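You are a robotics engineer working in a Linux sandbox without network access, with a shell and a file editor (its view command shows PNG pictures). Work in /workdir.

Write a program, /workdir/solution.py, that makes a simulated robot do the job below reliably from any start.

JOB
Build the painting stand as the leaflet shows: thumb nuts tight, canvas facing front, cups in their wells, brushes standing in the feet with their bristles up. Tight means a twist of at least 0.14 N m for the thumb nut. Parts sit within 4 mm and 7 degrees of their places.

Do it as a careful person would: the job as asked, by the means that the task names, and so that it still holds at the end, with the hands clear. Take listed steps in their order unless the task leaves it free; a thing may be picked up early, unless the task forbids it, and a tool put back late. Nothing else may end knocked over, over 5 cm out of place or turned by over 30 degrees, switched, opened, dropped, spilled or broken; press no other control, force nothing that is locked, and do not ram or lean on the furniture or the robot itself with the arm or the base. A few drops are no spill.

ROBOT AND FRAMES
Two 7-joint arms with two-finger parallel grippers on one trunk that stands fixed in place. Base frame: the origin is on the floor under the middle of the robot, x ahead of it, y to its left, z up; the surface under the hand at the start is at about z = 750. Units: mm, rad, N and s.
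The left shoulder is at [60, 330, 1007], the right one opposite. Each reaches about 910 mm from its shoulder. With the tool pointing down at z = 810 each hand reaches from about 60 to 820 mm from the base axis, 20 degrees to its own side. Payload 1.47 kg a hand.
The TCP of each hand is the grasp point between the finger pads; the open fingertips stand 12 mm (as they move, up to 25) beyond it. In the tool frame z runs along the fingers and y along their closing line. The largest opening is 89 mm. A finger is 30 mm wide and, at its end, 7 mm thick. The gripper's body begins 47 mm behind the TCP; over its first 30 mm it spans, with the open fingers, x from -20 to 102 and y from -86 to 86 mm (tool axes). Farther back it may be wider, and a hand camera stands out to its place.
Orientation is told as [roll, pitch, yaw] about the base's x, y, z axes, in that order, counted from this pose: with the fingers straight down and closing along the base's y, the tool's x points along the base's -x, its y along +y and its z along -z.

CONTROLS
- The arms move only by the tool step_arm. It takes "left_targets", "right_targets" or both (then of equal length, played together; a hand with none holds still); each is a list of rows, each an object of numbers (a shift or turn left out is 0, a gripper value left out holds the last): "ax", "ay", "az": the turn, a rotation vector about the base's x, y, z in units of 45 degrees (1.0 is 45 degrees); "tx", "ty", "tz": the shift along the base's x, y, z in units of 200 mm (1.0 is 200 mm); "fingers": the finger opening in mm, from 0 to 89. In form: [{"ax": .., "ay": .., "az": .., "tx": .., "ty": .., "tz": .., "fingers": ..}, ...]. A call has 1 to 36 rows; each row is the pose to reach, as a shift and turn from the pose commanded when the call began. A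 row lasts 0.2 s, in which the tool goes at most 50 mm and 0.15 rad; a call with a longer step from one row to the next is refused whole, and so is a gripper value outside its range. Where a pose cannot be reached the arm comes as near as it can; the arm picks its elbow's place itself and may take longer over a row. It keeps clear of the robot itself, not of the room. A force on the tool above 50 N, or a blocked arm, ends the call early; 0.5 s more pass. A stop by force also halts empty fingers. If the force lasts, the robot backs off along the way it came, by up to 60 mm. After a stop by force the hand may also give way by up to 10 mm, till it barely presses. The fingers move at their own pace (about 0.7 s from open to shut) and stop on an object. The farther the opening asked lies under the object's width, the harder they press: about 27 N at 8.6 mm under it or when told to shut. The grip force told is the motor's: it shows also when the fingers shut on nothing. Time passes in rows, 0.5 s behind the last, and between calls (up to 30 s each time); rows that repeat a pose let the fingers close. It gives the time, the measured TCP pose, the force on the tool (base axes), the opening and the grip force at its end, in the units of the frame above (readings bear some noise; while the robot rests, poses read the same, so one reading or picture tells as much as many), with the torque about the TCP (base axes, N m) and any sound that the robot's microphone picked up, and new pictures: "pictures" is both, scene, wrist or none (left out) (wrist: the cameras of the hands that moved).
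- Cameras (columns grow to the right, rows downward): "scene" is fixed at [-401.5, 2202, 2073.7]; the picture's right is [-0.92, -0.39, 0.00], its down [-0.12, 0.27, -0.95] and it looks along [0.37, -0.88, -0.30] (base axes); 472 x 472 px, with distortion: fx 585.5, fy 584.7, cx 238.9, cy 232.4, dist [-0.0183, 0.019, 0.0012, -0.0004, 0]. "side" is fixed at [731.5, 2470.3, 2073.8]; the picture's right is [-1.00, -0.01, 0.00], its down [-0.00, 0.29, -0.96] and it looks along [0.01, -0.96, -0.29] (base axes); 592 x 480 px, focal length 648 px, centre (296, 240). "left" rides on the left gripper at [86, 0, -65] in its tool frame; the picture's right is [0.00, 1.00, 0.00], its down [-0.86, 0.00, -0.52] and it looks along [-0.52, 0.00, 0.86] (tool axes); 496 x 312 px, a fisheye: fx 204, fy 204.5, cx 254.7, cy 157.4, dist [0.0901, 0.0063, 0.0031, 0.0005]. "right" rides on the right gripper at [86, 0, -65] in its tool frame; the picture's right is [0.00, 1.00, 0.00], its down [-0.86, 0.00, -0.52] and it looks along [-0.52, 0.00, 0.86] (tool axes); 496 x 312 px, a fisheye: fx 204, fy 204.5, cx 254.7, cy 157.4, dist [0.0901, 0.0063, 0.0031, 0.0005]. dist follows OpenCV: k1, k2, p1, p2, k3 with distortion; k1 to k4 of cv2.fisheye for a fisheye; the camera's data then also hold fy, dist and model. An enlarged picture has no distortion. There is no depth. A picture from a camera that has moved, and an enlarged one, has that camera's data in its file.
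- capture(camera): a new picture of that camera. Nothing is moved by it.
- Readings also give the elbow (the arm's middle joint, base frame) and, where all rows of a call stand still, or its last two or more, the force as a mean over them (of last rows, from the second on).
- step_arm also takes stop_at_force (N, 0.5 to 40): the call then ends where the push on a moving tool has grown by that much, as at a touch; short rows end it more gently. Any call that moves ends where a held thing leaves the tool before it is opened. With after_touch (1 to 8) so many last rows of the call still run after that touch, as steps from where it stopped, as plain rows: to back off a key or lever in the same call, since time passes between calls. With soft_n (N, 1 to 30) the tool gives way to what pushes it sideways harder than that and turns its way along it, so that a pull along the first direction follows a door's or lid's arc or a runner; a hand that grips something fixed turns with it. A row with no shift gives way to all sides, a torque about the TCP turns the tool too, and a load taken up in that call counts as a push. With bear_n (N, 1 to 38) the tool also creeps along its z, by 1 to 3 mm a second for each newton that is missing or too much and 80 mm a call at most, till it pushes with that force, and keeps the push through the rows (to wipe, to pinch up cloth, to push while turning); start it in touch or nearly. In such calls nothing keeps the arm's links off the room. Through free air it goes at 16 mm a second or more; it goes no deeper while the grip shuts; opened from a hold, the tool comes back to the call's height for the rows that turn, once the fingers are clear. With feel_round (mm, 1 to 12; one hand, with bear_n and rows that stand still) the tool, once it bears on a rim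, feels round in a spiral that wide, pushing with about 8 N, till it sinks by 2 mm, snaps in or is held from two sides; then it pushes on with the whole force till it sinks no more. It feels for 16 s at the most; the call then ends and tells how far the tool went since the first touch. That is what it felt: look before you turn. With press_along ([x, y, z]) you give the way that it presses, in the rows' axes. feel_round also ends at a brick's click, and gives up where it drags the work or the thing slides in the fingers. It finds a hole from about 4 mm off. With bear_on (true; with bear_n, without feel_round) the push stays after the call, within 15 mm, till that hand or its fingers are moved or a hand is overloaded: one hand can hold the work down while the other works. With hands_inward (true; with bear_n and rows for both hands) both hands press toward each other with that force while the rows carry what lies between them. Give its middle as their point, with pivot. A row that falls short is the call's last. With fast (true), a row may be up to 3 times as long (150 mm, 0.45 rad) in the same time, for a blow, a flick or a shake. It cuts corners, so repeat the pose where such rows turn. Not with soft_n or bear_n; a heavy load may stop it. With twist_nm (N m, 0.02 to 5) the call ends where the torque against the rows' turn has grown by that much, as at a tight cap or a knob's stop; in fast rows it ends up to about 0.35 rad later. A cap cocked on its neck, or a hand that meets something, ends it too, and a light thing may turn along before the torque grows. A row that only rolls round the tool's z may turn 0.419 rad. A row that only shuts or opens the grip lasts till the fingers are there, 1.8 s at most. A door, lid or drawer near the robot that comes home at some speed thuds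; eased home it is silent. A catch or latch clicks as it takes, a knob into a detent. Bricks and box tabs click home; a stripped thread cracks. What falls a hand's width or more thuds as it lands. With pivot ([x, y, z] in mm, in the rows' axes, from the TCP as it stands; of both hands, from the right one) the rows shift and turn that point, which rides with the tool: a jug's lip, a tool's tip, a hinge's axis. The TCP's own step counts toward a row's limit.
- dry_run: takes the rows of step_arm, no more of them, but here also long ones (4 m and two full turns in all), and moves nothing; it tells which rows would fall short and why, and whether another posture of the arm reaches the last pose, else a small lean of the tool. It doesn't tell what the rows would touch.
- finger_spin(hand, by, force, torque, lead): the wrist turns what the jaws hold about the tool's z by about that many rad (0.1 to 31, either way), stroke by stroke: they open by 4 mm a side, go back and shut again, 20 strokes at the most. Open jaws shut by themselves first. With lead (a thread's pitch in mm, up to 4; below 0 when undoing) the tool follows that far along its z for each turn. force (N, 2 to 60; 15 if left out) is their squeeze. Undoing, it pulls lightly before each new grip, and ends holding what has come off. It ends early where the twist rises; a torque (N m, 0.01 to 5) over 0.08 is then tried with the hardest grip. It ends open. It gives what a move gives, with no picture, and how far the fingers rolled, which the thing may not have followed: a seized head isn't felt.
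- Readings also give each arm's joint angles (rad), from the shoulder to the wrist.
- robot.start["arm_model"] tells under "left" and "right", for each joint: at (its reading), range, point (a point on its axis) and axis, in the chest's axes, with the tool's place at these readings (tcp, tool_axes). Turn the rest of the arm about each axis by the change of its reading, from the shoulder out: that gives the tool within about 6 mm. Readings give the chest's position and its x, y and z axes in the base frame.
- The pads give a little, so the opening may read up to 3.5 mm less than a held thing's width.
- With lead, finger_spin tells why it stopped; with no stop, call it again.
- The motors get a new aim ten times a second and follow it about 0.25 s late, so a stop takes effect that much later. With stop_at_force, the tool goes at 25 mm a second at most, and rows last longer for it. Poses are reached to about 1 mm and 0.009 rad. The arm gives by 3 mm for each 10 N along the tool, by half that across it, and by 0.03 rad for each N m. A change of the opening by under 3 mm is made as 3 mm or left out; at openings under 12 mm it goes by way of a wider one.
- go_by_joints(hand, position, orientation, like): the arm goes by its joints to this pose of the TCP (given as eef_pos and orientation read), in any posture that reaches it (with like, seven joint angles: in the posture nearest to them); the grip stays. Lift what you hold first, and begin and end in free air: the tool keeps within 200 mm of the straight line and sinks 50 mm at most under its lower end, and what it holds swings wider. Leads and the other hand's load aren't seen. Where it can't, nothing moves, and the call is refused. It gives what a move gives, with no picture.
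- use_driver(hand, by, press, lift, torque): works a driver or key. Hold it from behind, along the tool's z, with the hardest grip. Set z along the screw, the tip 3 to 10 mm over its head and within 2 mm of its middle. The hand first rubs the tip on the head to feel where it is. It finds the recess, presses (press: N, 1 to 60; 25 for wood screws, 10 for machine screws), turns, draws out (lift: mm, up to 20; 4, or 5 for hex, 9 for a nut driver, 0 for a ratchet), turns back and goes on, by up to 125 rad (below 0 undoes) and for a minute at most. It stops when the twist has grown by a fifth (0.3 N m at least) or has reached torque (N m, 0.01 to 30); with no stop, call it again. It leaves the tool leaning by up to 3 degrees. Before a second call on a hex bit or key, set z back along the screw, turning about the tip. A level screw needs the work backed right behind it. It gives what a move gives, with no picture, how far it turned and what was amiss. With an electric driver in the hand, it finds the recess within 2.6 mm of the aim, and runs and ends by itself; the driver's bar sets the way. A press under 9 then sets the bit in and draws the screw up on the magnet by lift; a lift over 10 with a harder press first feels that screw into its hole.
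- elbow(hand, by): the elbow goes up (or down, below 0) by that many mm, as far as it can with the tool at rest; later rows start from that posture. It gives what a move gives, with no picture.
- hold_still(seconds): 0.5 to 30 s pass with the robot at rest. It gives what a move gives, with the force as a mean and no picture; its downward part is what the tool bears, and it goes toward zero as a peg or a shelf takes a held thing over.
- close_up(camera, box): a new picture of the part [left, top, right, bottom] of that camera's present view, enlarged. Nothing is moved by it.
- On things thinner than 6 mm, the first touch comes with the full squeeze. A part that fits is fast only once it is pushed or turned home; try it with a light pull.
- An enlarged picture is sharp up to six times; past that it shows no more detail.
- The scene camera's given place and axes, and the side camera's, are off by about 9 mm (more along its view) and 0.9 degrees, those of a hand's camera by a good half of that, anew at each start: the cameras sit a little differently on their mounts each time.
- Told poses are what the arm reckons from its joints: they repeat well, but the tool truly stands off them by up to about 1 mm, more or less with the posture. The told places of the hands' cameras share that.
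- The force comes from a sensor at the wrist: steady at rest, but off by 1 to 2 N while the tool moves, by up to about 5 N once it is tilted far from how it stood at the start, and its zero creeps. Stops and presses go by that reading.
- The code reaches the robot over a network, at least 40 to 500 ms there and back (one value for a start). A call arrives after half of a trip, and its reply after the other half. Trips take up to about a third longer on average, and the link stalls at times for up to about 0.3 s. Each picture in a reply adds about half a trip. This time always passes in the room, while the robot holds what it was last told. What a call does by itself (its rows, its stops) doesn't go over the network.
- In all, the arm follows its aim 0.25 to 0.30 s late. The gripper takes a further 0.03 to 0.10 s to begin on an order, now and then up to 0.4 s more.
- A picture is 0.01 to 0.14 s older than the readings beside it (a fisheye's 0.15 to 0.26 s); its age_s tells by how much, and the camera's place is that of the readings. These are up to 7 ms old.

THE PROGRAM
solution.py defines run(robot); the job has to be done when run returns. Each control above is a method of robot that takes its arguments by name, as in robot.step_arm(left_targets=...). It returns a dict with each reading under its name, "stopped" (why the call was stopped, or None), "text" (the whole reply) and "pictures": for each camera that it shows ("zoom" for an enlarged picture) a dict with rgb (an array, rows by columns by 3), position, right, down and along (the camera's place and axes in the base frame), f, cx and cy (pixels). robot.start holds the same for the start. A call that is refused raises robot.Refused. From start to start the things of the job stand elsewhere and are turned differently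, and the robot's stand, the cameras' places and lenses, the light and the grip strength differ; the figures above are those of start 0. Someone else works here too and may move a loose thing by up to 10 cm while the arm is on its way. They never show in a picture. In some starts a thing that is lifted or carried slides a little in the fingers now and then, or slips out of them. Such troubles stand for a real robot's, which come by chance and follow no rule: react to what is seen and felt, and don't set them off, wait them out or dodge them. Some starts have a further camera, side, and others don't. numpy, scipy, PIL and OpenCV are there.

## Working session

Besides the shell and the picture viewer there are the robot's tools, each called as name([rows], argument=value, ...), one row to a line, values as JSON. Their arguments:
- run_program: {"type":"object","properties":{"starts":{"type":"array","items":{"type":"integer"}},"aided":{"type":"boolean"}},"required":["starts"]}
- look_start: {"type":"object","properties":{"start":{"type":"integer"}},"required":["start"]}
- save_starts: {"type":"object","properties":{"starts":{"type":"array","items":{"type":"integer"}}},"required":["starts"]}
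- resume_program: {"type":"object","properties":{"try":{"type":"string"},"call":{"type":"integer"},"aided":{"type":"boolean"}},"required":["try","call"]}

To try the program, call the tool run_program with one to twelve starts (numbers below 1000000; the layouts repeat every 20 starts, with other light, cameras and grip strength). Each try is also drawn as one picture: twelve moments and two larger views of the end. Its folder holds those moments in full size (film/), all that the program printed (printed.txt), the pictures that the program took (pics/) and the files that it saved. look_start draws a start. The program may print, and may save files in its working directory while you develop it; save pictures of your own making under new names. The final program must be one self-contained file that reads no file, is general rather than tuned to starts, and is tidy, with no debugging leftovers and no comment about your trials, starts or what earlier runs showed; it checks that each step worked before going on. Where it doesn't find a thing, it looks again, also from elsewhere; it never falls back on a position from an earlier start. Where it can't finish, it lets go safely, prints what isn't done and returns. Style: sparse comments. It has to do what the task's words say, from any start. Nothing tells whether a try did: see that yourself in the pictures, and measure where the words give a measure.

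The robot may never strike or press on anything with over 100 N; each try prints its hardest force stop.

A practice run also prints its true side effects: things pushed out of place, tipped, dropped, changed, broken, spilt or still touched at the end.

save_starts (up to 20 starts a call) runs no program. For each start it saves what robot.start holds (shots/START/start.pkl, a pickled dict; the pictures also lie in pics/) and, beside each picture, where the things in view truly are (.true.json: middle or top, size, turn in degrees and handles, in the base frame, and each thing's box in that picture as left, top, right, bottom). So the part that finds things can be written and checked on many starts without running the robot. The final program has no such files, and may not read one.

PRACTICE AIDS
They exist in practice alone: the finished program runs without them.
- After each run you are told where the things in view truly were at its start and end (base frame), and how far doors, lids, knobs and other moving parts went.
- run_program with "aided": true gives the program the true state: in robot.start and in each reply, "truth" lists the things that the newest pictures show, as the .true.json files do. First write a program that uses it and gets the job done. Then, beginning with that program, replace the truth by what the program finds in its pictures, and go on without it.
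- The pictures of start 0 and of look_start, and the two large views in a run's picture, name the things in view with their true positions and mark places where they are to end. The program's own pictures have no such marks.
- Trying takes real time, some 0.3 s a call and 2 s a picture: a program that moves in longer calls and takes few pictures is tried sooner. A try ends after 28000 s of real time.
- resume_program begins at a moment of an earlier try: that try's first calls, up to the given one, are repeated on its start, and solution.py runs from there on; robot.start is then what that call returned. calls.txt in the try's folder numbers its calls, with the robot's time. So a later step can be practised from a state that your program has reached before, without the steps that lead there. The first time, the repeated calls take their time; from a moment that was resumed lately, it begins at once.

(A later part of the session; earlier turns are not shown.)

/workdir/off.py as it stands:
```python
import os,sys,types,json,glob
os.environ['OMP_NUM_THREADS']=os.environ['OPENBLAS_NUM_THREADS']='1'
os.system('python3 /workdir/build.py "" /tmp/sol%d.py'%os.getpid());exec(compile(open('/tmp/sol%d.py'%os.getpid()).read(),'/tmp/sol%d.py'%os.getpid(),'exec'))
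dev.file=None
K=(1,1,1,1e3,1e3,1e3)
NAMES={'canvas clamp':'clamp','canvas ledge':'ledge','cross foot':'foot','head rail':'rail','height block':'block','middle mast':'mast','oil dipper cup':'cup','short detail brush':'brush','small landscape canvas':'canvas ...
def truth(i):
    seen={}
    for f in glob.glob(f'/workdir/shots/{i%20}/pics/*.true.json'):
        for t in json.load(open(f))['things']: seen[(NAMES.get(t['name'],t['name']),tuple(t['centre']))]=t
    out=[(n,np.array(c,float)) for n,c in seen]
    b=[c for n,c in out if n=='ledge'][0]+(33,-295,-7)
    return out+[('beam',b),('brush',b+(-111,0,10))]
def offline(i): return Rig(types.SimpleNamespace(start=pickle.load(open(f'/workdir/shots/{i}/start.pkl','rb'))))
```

```bash
cd /workdir; cat src/80_job.py dev.py build.py
```

```text
# ---------------------------------------------------------------- the job

class Seat:
    """A place in the stand. Its part comes down into it from the first of the levels and can catch at each of them;
    it first meets its hosts at the spots. The fingers leave it to slide the last of the way, the drop, by itself."""

    def __init__(self, rig, title, place, hosts, levels, spots, drop=0.0):
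        self.rig, self.title, self.kind = rig, title, KIT[title.split()[-1]]
        self.place, self.hosts, self.levels, self.stroke = np.array(place, float), hosts, levels, levels[0]
        self.spots, self.drop, self.part = np.array(spots, float), drop, None
        self.screwed = self.kind.name == 'nut'
        self.slack = 0 if self.screwed else np.clip(levels[-1] - 4, 0, 12)

    @property
    def nominal(self):
        return self.rig.beam.home @ pose(self.place)

    @property
    def parts(self):
        return [host.part for host in self.hosts]

    def frame(self, lift=0.0):
        """The part's pose that far over the seat, as the hosts really stand."""
        entry = raised(self.nominal, self.stroke)
        spots = apply(entry, self.spots)
        moves = [host.part.T @ inv(host.nominal) for host in self.hosts]
        real = np.array([apply(move, spot) for move, spot in zip(itertools.cycle(moves), spots)])
        yaw = turn_of(moves[0])[2]
        if len(moves) > 1:
            yaw = cross(unit(spots[0] - spots[1]), unit(real[0] - real[1]))[2]
        entry = nudged(entry, np.r_[0, 0, 0, 0, 0, 0 if self.kind.round else yaw])
        return pose((real - apply(entry, self.spots)).mean(0) + (lift - self.stroke) * Z) @ entry

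    def height(self, part):
        return part.place[2] - self.frame()[2, 3]

    def is_under(self, part, within=8):
        return norm(part.place[:2] - self.frame()[:2, 3]) < within and self.height(part) > -5

    def take_in(self, part):
        self.part, part.built, part.home, part.hosts = part, True, self.nominal, self.parts
        shift_stand(self.rig, {})


def leaflet(rig):
    """The seats in the leaflet's order."""
    sides = {'left': 1, 'right': -1}
    base = Seat(rig, 'beam', (0, 0, 0), [], [0], [])
    base.part = rig.beam

    def pair(name, x, y, z, hosts, *more):
        return [Seat(rig, f'{side} {name}', (x, s * y, z), [host], *more) for (side, s), host in zip(sides.items(), hosts)]

    def on_posts(name, x, z, levels, bottom):
        return Seat(rig, name, (x, 0, z), posts, levels, [(-x, s * POST_Y, bottom) for s in sides.values()])

    feet = pair('foot', 0, FOOT_Y, 13, [base] * 2, [32, 19.7, 12], [(-24, 0, -13), (24, 0, -13)])
    posts = pair('post', 0, POST_Y, 117, [base] * 2, [26], [(0, 0, -111)])
    blocks = pair('block', 0, POST_Y, 47, posts, [196, 174], [(0, 0, -15)])
    ledge = on_posts('ledge', -5.5, 69, [166, 144], -7)
    canvas = Seat(rig, 'canvas', (-17, 0, 118), [ledge], [8], [(0, 66, -50), (0, -66, -50)])
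    clamp = on_posts('clamp', -12.5, 170, [65, 43, 5], -7)
    rail = on_posts('rail', 0, 212, [22], -6)
    mast = Seat(rig, 'mast', (0, 0, 126), [rail], [212, 171, 70, 26], [(0, 0, -120)])
    washers = pair('washer', 0, POST_Y, 220, posts, [10], [(0, 0, -2)], 3.0)
    nuts = pair('nut', 0, POST_Y, 229.5, posts, [6], [(0, 0, -7.5)])
    cups = pair('cup', -6, WELL_Y, 82, [ledge] * 2, [8], [(0, 0, -14)])
    brushes = pair('brush', BRUSH_X, FOOT_Y, 70, feet, [21], [(0, 0, -65)])
    return [*feet, *posts, *blocks, ledge, canvas, clamp, rail, mast, *washers, *nuts, *cups, *brushes]


OVER, PUSH, TWIST, ATTEMPTS = 3.0, 2.8, 0.22, 8


def line_up(plan, seat, lift, watched, reach):
    """Brings the held part to that height over its seat, as exactly as the arm allows."""
    arm, part = plan.arm, plan.part
    for allowed in (0.5, 0.5, 1.5, 1.5, 2.5):
        measure(arm, apply(raised(part.T, -2), seat.spots), watched, reach)
        wanted, reach = seat.frame(lift), 1.5
        miss, askew_by = apply(wanted, seat.spots) - apply(part.T, seat.spots), twist_between(part.T, wanted)[3:]
        dev.log('off', miss.ravel(), askew_by * 1e3)
        tilt = norm(askew_by[:2 if part.kind.round else 3]) / 0.012
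        off = max(norm(miss[:, :2]).max(), 0.5 * tilt)
        if off > 0.5:
            release_height(plan, seat)
            if tilt < 1 and norm(np.ptp(miss[:, :2], axis=0)) < 0.6:
                wanted = pose(miss.mean(0)) @ part.T
            arm.shift(wanted @ inv(arm.hold), **({'stop_at_force': 5} if off > 3 else {}))
            check_grip(plan)
        if off < allowed:
            return
    raise Trouble(f'the {part.kind.name} can not be lined up with its place')


def release_height(plan, seat):
    """How near to its seat the hand can bring the part, the way that it holds it."""
    arm = plan.arm
    hand, things = hand_boxes(plan.width, GAPE).at(inv(arm.hold)), Room(arm).things
    for lift in np.arange(seat.drop, seat.slack + 0.1):
        if hand.at(seat.frame(lift)).gap(things) > (-0.5 if lift + 1 > seat.slack else 0.5):
            return lift
    raise Trouble(f'the {seat.kind.name} has slid too far in the fingers')


def bring_over(plan, seat):
    """Carries the part to just over its seat, with the other hand watching; tells whether that hand does."""
    arm = plan.arm
    travel(arm, plan.put)
    check_grip(plan)
    measure(arm, apply(seat.frame(seat.stroke + HOVER / 2), seat.spots), False, 5)
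    seated = seat.frame(release_height(plan, seat)) @ inv(arm.hold)
    arm.move(seat.frame(seat.stroke + HOVER / 2) @ inv(arm.hold), 15)
    arm.move(seat.frame(seat.stroke + 5) @ inv(arm.hold), 2, stop_at_force=4)
    path = arm.chain.follow(between(arm.T, seated) + between(seated, pose(plan.put_way) @ seated), arm.q[None])[0][0]
    watched = watch(arm, seat.parts, apply(seat.frame(seat.stroke), seat.spots), [arm.q, *path])
    dev.log('watched', watched, arm.other.T[:3, 3], arm.other.T[:3, 2])
    check_grip(plan)
    line_up(plan, seat, seat.stroke + 5, watched, 3)
    return watched


def push_home(plan, seat, watched):
    """Lowers the part into its seat; where it catches, it is felt in, or looked at and set right.
    Tells whether it went as far as the hand can take it."""
    arm, part = plan.arm, plan.part
    arm.rest()
    best, fruitless, zero = np.inf, 0, arm.force
    while fruitless < 7:
        height, home = seat.height(part), seat.stroke - 1 if seat.screwed else release_height(plan, seat)
        depth = height - home + (OVER if seat.screwed or not home else 0)
        stopped = sink(arm, depth, [height - level for level in seat.levels + [home]], PUSH + 0.3 * fruitless)
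        check_grip(plan)
        left = seat.height(part) - home
        dev.log('descent', bool(stopped), 'left', left, 'home', float(home), arm.force - zero, arm.torque)
        best, fruitless = min(best, left), 0 if left < best - 3 else fruitless + 1
        if left < 1.5 or fruitless > 0 and left + home < min(seat.slack, 5):
            return left < 1.5
        if fruitless % 2 == 0:
            feel(arm, 1.5 + 0.25 * fruitless, 0.2 / max(norm(seat.spots[0, :2]), 24), zero)
            dev.log('wiggled', seat.height(part) - home, arm.force - zero)
        else:
            arm.move(raised(arm.aim, 2.5))
            line_up(plan, seat, seat.height(part), watched, 3)
    raise Trouble(f'the {seat.title} does not go in')


def tighten(plan, seat):
    """Screws the held nut down; tells whether it got tight."""
    arm = plan.arm
    park(arm.other)
    while seat.height(plan.part) > -4:
        reply = arm.call('finger_spin', hand=arm.name, by=25.0, torque=TWIST, lead=1.0)
        arm.aim = arm.T.copy()
        dev.log('spun', reply['stopped'], seat.height(plan.part), arm.width, reply['text'][-700:], list(reply))
        if reply['stopped']:
            return 'torque asked' in reply['stopped']
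    return False


def sits_in(seat, part, views):
    """Whether the views show the part in its seat. If they show it near by, it is taken to be there."""
    rig = seat.rig
    spots, look = apply(seat.frame(), seat.spots), ((2, 2, 3, 0.02, 0.02, 0.02), None, views, [part])
    dev.keep('after', (seat, part, views))
    fits = [fit_with(rig, spots, part.kind, seat.frame(), *look, 3, True)]
    if fits[0][0].score < 0.85:
        fits += [fit_with(rig, spots, part.kind, T, *look, 6, False) for T in (seat.frame(), part.T)]
    body, stand = max(fits, key=lambda f: f[0].worth)
    dev.draw('after', body.traces, views)
    if body.score > 0.45:
        shift_stand(rig, stand)
        part.T = body.T
    off = twist_between(seat.frame(), body.T)
    dev.log('after', seat.title, off * dev.K, [round(float(f[0].score), 2) for f in fits], [round(float(b.score), 2) for b in stand.values()], apply(inv(rig.beam.T), part.place))
    return body.score > 0.45 and norm(off[:2]) < 3 and -OVER < off[2] < 2.5 and norm(off[3:5 if part.kind.round else 6]) < 5 * DEG


def build_in(plan, seat):
    arm, part, watched = plan.arm, plan.part, False
    take(plan)
    if part.lift:
        watched = bring_over(plan, seat)
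        home = push_home(plan, seat, watched)
    if seat.screwed:
        home, watched = tighten(plan, seat), False
    let_go(plan)
    if seat.screwed and not home:
        raise Trouble(f'the {seat.title} does not get tight')
    groups = np.r_[part.boxes.corners(), around(part.place, 35)], around(apply(part.T, seat.spots).mean(0), 45)
    if not (home and sits_in(seat, part, both_views(arm, groups, watched))
            or sits_in(seat, part, close_looks(seat.rig, part))):
        raise Trouble(f'the {seat.title} does not sit in its place')
    seat.take_in(part)


def find_again(seat, part):
    """Looks for a part that is not where it was: in its seat if it was last over that, else all around."""
    rig, last = seat.rig, part.T
    if seat.is_under(part, 30):
        for lift in [0] + [level for level in seat.levels if 8 < level < seat.height(part) + 3][:1]:
            part.T = seat.frame(lift)
            if inspect(rig, part):
                return
    rig.parts.remove(part)
    near = np.clip(last[:3, 3], rig.middle - (110, 420, 0), rig.middle + (150, 420, 0))
    dev.log('search', part.kind.name, near)
    search(rig, [part.kind], [[near + 110 * Y, near - 110 * Y], *whole_table(rig)])


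def loose_parts(seat):
    """The loose parts that would suit the seat, once it is sure how each of them lies."""
    rig, kind = seat.rig, seat.kind
    for _ in range(4):
        parts = [p for p in rig.parts if p.kind is kind and not p.built]
        if not parts and search(rig, [kind], whole_table(rig)):
            break
        for part in parts:
            if not part.sure and not inspect(rig, part):
                find_again(seat, part)
        parts = [p for p in rig.parts if p.kind is kind and not p.built]
        if parts and all(p.sure for p in parts):
            return [p for p in parts if seat.is_under(p)] or parts
    raise Trouble(f'no loose {kind.name} is to be found')


def choose(seat, parts):
    """The best plan for one of the parts: to the seat, or else to a spot where it can be taken anew."""
    rig, goal, stroke = seat.rig, seat.frame(seat.drop), seat.stroke - seat.drop
    for part in parts:
        part.lift = LIFT
        if seat.is_under(part):
            threaded = seat.screwed and seat.height(part) < seat.stroke - 1 and part.T[2, 2] > 0.99
            part.lift = 0 if threaded else max(LIFT, seat.stroke - seat.height(part) + HOVER)
    direct = filter(None, [best_plan(rig, part, goal, stroke, seat.spots) for part in parts])
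    plan = min(direct, key=lambda p: p.cost, default=None) or next(
        filter(None, (detour(rig, part, goal, stroke) for part in parts)), None)
    if plan is None:
        parts[0].sure = False
        raise Trouble(f'the {seat.kind.name} can not be gripped where it lies')
    dev.log('plan', seat.kind.name, plan.arm.name, 'direct' if plan.stroke else 'DETOUR', 'cost', float(plan.cost), 'tip', apply(plan.grasp, tip_of(plan.width) * Z).round(), 'w', float(plan.width), 'pick z', (plan.start @ plan.grasp)[:3, 2], 'put z', (plan.goal @ plan.grasp)[:3, 2], 'x', (plan.goal @ plan.grasp)[:3, 0])
    return plan


def fill(seat):
    """Builds a part into the seat, and sets right what goes wrong on the way."""
    trouble = None
    for _ in range(ATTEMPTS):
        plan = None
        try:
            parts = loose_parts(seat)
            if seat.is_under(parts[0]) and not seat.screwed and sits_in(seat, parts[0], close_looks(seat.rig, parts[0])):
                return seat.take_in(parts[0])
            plan = choose(seat, parts)
            if plan.stroke:
                return build_in(plan, seat)
            take(plan)
            set_down(plan)
        except Trouble as error:
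            trouble = error
            print(f'{seat.title}: {trouble}')
            dev.log('TROUBLE', seat.title, trouble)
            recover(seat, plan, trouble)
    raise Trouble(f'the {seat.title} could not be built in: {trouble}')


def recover(seat, plan, trouble):
    """Gets the hands empty and clear, and finds a part that has got lost."""
    lost = isinstance(trouble, Lost)
    if plan and not lost:
        plan.part.failed.append((plan.arm, plan.start @ plan.grasp))
    if plan and plan.arm.load:
        try:
            put_aside(plan)
        except Lost:
            lost = True
        except Trouble:
            unload(plan)
    for arm in seat.rig.arms:
        open_up(arm)
        if isinstance(trouble, NoWay):
            with contextlib.suppress(NoWay):
                park(arm)
    if lost:
        find_again(seat, plan.part)


def run(robot):
    dev.robot = robot = dev.wrap(robot)
    rig, seats = Rig(robot), []
    try:
        first = find_beam(rig)
        seats = leaflet(rig)
        calibrate(first)
        calibrate(first.other)
        search(rig, STOCK, whole_table(rig))
        rig.furnish()
        for seat in seats:
            dev.log('=====', seat.title)
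            fill(seat)
            dev.keep(seat.title.replace(' ', '_'), (rig, seats))
    except Trouble as trouble:
        print(f'Stopped: {trouble}.')
        dev.log('STOPPED', trouble)
    for arm in rig.arms:
        try:
            park(arm)
        except Trouble as trouble:
            print(f'Not parked: {trouble}.')
    undone = [seat.title for seat in seats if seat.part is None]
    print('The stand is built.' if seats and not undone else f'Not done: {", ".join(undone) or "all of it"}.')
import pickle, time, os
from PIL import Image
np.set_printoptions(precision=2, suppress=True, linewidth=200)
class Dev:
    verbose = 0
    K = (1, 1, 1, 1e3, 1e3, 1e3)
    def __init__(s):
        s.calls = 0; s.clock = 0; s.n = 0; s.t0 = time.time(); s.file = 'log.txt'; s.text = ''
    def log(s, *a, level=0):
        if level > s.verbose: return
        t = ' '.join(('%.2f' % x if isinstance(x, float) else str(x)) for x in a)
        t = '[%d %.0fs c%.0f] %s' % (s.calls, s.clock, time.process_time(), t)
        if s.file is None: print(t)
        else: open(s.file, 'a').write(t + '\n')
    def wrap(s, robot):
        class R:
            start, Refused = robot.start, robot.Refused
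            def __getattr__(r, name):
                def f(**k):
                    s.calls += 1
                    try: reply = getattr(robot, name)(**k)
                    except robot.Refused as e:
                        s.log('REFUSED', name, e, {a: np.round(b, 2).tolist() for a, b in k.items() if a in ('position', 'orientation', 'like')}); raise
                    s.clock = reply.get('clock', s.clock); s.text = reply.get('text', '')
                    opts = {a: b for a, b in k.items() if not a.endswith('targets') and a not in ('like',)}
                    if s.file: open('texts.txt', 'a').write('#%d %s %s\n%s\n' % (s.calls, name, opts, s.text if name not in ('capture', 'close_up') else ''))
                    return reply
                return f
        return R()
    def draw(s, name, traces, views, cols=4):
        ims = []
        for v in views:
            im = np.ascontiguousarray(v.rgb).copy()
            for t in traces:
                if t.view is v:
                    m = t.misses()[0]; ok = ((np.abs(m) < np.maximum(1.3, .25 * t.scale)[:, None]) * t.merit).max(1) > 0.15
                    for (x, y), o in zip(v.project(apply(t.body.T, t.P)), ok):
                        cv2.circle(im, (int(x * 16), int(y * 16)), 16, (0, 255, 0) if o else (255, 0, 255), -1, cv2.LINE_AA, 4)
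            ims.append(im[::-1, ::-1])
        if not ims: return
        cols = min(cols, len(ims)); h = max(i.shape[0] for i in ims)
        M = np.zeros((-(-len(ims) // cols) * h, cols * 496, 3), np.uint8)
        for k, i in enumerate(ims): M[k // cols * h:k // cols * h + i.shape[0], k % cols * 496:k % cols * 496 + i.shape[1]] = i
        Image.fromarray(M).save('d%04d_%s.jpg' % (s.calls, name), quality=88)
    def keep(s, name, thing):
        class P(pickle.Pickler):
            def persistent_id(p, o):
                if isinstance(o, Kind): return ('kind', o.name)
                if isinstance(o, np.ndarray) and o.dtype == np.uint8 and o.ndim == 3: return ('jpg', cv2.imencode('.jpg', o[..., ::-1], [1, 97, cv2.IMWRITE_JPEG_SAMPLING_FACTOR, cv2.IMWRITE_JPEG_SAMPLING_FACTOR_444])[1].tobytes())
                if isinstance(o, Trace): return ('none', '')
                if type(o).__name__ == 'R': return ('robot', '')
                if isinstance(o, type) and globals().get(o.__name__) is o: return ('class', o.__name__)
        if s.file: P(open('k%04d_%s.pkl' % (s.calls, name), 'wb')).dump(thing)
    def load(s, path, robot=None):
        class U(pickle.Unpickler):
            def persistent_load(u, p): return None if p[0] == 'none' else np.ascontiguousarray(cv2.imdecode(np.frombuffer(p[1], np.uint8), 1)[..., ::-1]) if p[0] == 'jpg' else KIT[p[1]] if p[0] == 'kind' else globals()[p[1]] if p[0] == 'class' else robot
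        return U(open(path, 'rb')).load()
dev = Dev()
OVER = 12
ATTEMPTS = 3
_fill = fill
def fill(seat):
    if None in seat.parts: return dev.log('STOPPED', 'skipped')
    try: _fill(seat)
    except Trouble as t: dev.log('STOPPED', t)
"""python3 build.py [final | extra.py]"""
import sys,glob,re
arg=sys.argv[1] if len(sys.argv)>1 else ''
s=''.join(open(f).read() for f in sorted(glob.glob('/workdir/src/*.py')))
if arg=='final':
    s=''.join(l for l in s.splitlines(True) if not re.match(r'\s*dev\.',l))
else:
    s+='\n\n'+open('/workdir/dev.py').read()+('\n\n'+open(arg).read() if arg else '')
open(sys.argv[2] if len(sys.argv)>2 else '/workdir/solution.py','w').write(s)
```

```bash
cd /workdir; sed -i 's/^OVER = 12$//; s/^ATTEMPTS = 3$/ATTEMPTS = 4/' dev.py; python3 build.py; cat fake.py; cat sm.py; (timeout 250 python3 fake.py 0 > /tmp/f0.txt 2>&1 &); timeout 250 python3 fake.py 4 | tail -30; sleep 5; tail -30 /tmp/f0.txt
```

```text
"""Kinematic dry run of the whole job, without vision."""
exec(open('/workdir/off.py').read())
import time
def load_rig(i):
    f='/workdir/rigs/rig%d.pkl'%i
    if not os.path.exists(f):
        os.makedirs('/workdir/rigs',exist_ok=True)
        rig,sights=dev.load(sorted(glob.glob(f'/workdir/runs/0[1-9][0-9]_start{i}/k00[6-9]*_survey.pkl'))[0])
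        rig.beam.T=rig.beam.home=pose(rig.beam.place,turn(turn_of(rig.beam.T)[2]*Z));rig.furnish();rig.props=Boxes();rig.parts=[rig.beam];rig.beam.hosts=[]
        for b in recognise(STOCK,sights,rig):
            p=Part(b.shape,b.T);p.found_at(b);p.sure=True;rig.parts.append(p)
            if b.flat and apply(b.T, p.kind.solid.corners())[:, 2].min() > rig.middle[2] + p.kind.perch - 3: rig.props+=p.kind.props_at(p.T)
        os.chdir('/tmp');dev.file='x';dev.keep('r%d'%i,rig);dev.file=None;os.system('mv k0000_r%d.pkl %s'%(i,f));os.chdir('/workdir')
    rig=dev.load(f)
    for a in rig.arms: a.station=None
    rig.furnish()
    return rig
notes=[]
def stub():
    def sync(a):
        if a.load: a.load.T=a.T@a.hold
    def rows(a,poses,fingers=None,**o):
        for T in poses:
            q,ok=a.chain.solve(T[None],a.q[None],12);a.q=q[0]
            if not ok[0]: notes.append('UNREACH');break
        a.T=poses[-1].copy() if len(poses) else a.T;a.aim=a.T.copy();sync(a)
        if fingers is not None: a.width=G['plan'].width if fingers==G['plan'].shut and G['plan'].arm is a else fingers
    def swing(a,q): a.q=q;a.T=a.chain.forward(q)[0][0];a.aim=a.T.copy();sync(a)
    Arm.rows,Arm.swing,Arm.rest,Arm.close_ups=rows,swing,lambda a,s=0:0,lambda a,*g:[]
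    def fit_(bodies,*a,**k):
        for b in bodies: b.score,b.count,b.worth=1.,100.,45.
        return []
    G=globals();G['plan']=types.SimpleNamespace(shut=None)
    t0=G['take']
    def take_(p): G['plan']=p;return t0(p)
    def tighten_(plan,seat): park(plan.arm.other);plan.arm.move(seat.frame()@inv(plan.arm.hold));return True
    def sits(seat,part,views): part.T=seat.frame();return True
    def set_down_(plan):
        travel(plan.arm,plan.put);plan.arm.move(plan.goal@inv(plan.arm.hold));let_go(plan);plan.part.flat=plan.part.sure=True
    def inspect_(rig,part): close_looks(rig,part);part.sure=True;return True
    w0=G['watch']
    def watch_(*a):
        r=w0(*a)
        if not r: notes.append('unwatched')
        return r
    G.update(fit=fit_,take=take_,tighten=tighten_,sits_in=sits,measure=lambda *a:True,set_down=set_down_,inspect=inspect_,watch=watch_,OVER=0,print=lambda *a,**k:None)
    def log(*a,level=0):
        if a[0]=='plan': notes.append(a[2][0].upper()+('-DET' if a[3]!='direct' else '')+'%.0f'%a[5]+(' tip%s z%s x%s'%(a[7],a[13].round(1),a[15].round(1)) if os.environ.get('V') else ''))
        if a[0] in('TROUBLE','STOPPED'): notes.append('<%s>'%a[-1])
    dev.log=log
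say=print
if __name__=='__main__':
    rigs={i:load_rig(i) for i in map(int,sys.argv[1:])};stub()
    for i,rig in rigs.items():
        out=[];t00=time.process_time()
        for seat in leaflet(rig):
            t=time.process_time();notes.clear();fill(seat);t=time.process_time()-t
            if len(notes)>1 or t>25 or os.environ.get('V'): out.append('%s %s%s'%(seat.title,' '.join(notes),' (%.0fs)'%t if t>25 else ''))
            if seat.part is None:
                p=[p for p in rig.parts if p.kind is seat.kind and not p.built][0];p.T=seat.frame();seat.take_in(p)
            if os.environ.get('K'): os.chdir('/tmp');dev.file='x';dev.keep('f%d_%s'%(i,seat.title.replace(' ','_')),rig);dev.file=None
        say(i,'%.0fs'%(time.process_time()-t00),'; '.join(out),flush=True)
"""python3 sm.py RUN [from-seat]: compact summary of each start's log"""
import sys,glob,re
for d in sorted(glob.glob(f'runs/{int(sys.argv[1]):03d}_start*'),key=lambda d:int(d.split('start')[1])):
    if len(sys.argv)>3 and d.split('start')[1] not in sys.argv[3].split(','): continue
    out=[];cur=d[5:]+':';on=len(sys.argv)<3 or sys.argv[2]=='-';last=''
    for l in open(d+'/log.txt'):
        m=re.match(r'\[(\d+) (\d+)s c(\d+)\] (.*)',l)
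        if not m: continue
        n,t,c,x=m.groups();w=x.split();last=f'end #{n} {t}s cpu{c}'
        f=lambda s:re.sub(r'\s+',' ',s).replace('[ ','[').replace(' ]',']')
        if w[0]=='=====':
            if on or not out: out.append(cur)
            cur=f' #{n} '+' '.join(w[1:])+':'; on=on or sys.argv[2] in x
        elif w[0]=='plan': cur+=f' {w[2][0].upper()}'+('-DETOUR' if 'DETOUR' in x else '')
        elif w[0]=='take':
            if float(w[-1])<0.8: cur+=' take'+w[-1]
        elif w[0]=='down':
            if w[1]!='None': cur+=' DOWNSTOP'
        elif w[0]=='measure':
            s=re.search(r'\] (\d\.\d\d)',x[x.index(']')+1:]).group(1); cur+=' m' if float(s)>0.72 else ' m'+s[1:]
        elif w[0]=='watched':
            if w[1]!='True': cur+=' unwatched'
        elif w[0]=='descent': cur+=f' d{float(w[3]):.1f}'+('' if w[1]=='True' else '~')
        elif w[0]=='wiggled': cur+=f' w{float(w[1]):.1f}'
        elif w[0]=='after':
            v=[float(a) for a in re.search(r'\[(.*?)\]',x).group(1).split()];s=max(eval(re.findall(r'\[.*?\]',x)[1]))
            cur+=' ok' if max(map(abs,v[:3]))<1 and max(map(abs,v[3:5]))<30 and s>0.7 else ' after[%.1f %.1f %.1f|%.0f %.0f %.0f]%.2f'%(*v,s)
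        elif w[0] in('TROUBLE','STOPPED','REFUSED'): cur+=f' <#{n} '+f(x)[:110].replace('TROUBLE ','')+'>'
        elif w[0] in('inspect','search','set'): cur+=' '+w[0]
        elif w[0]=='spun': cur+=' spun('+f(' '.join(w[1:]))[:int(60)]+')'
    print('\n'.join(out+[cur,'  '+last]))
4 84s 
0 58s 
```

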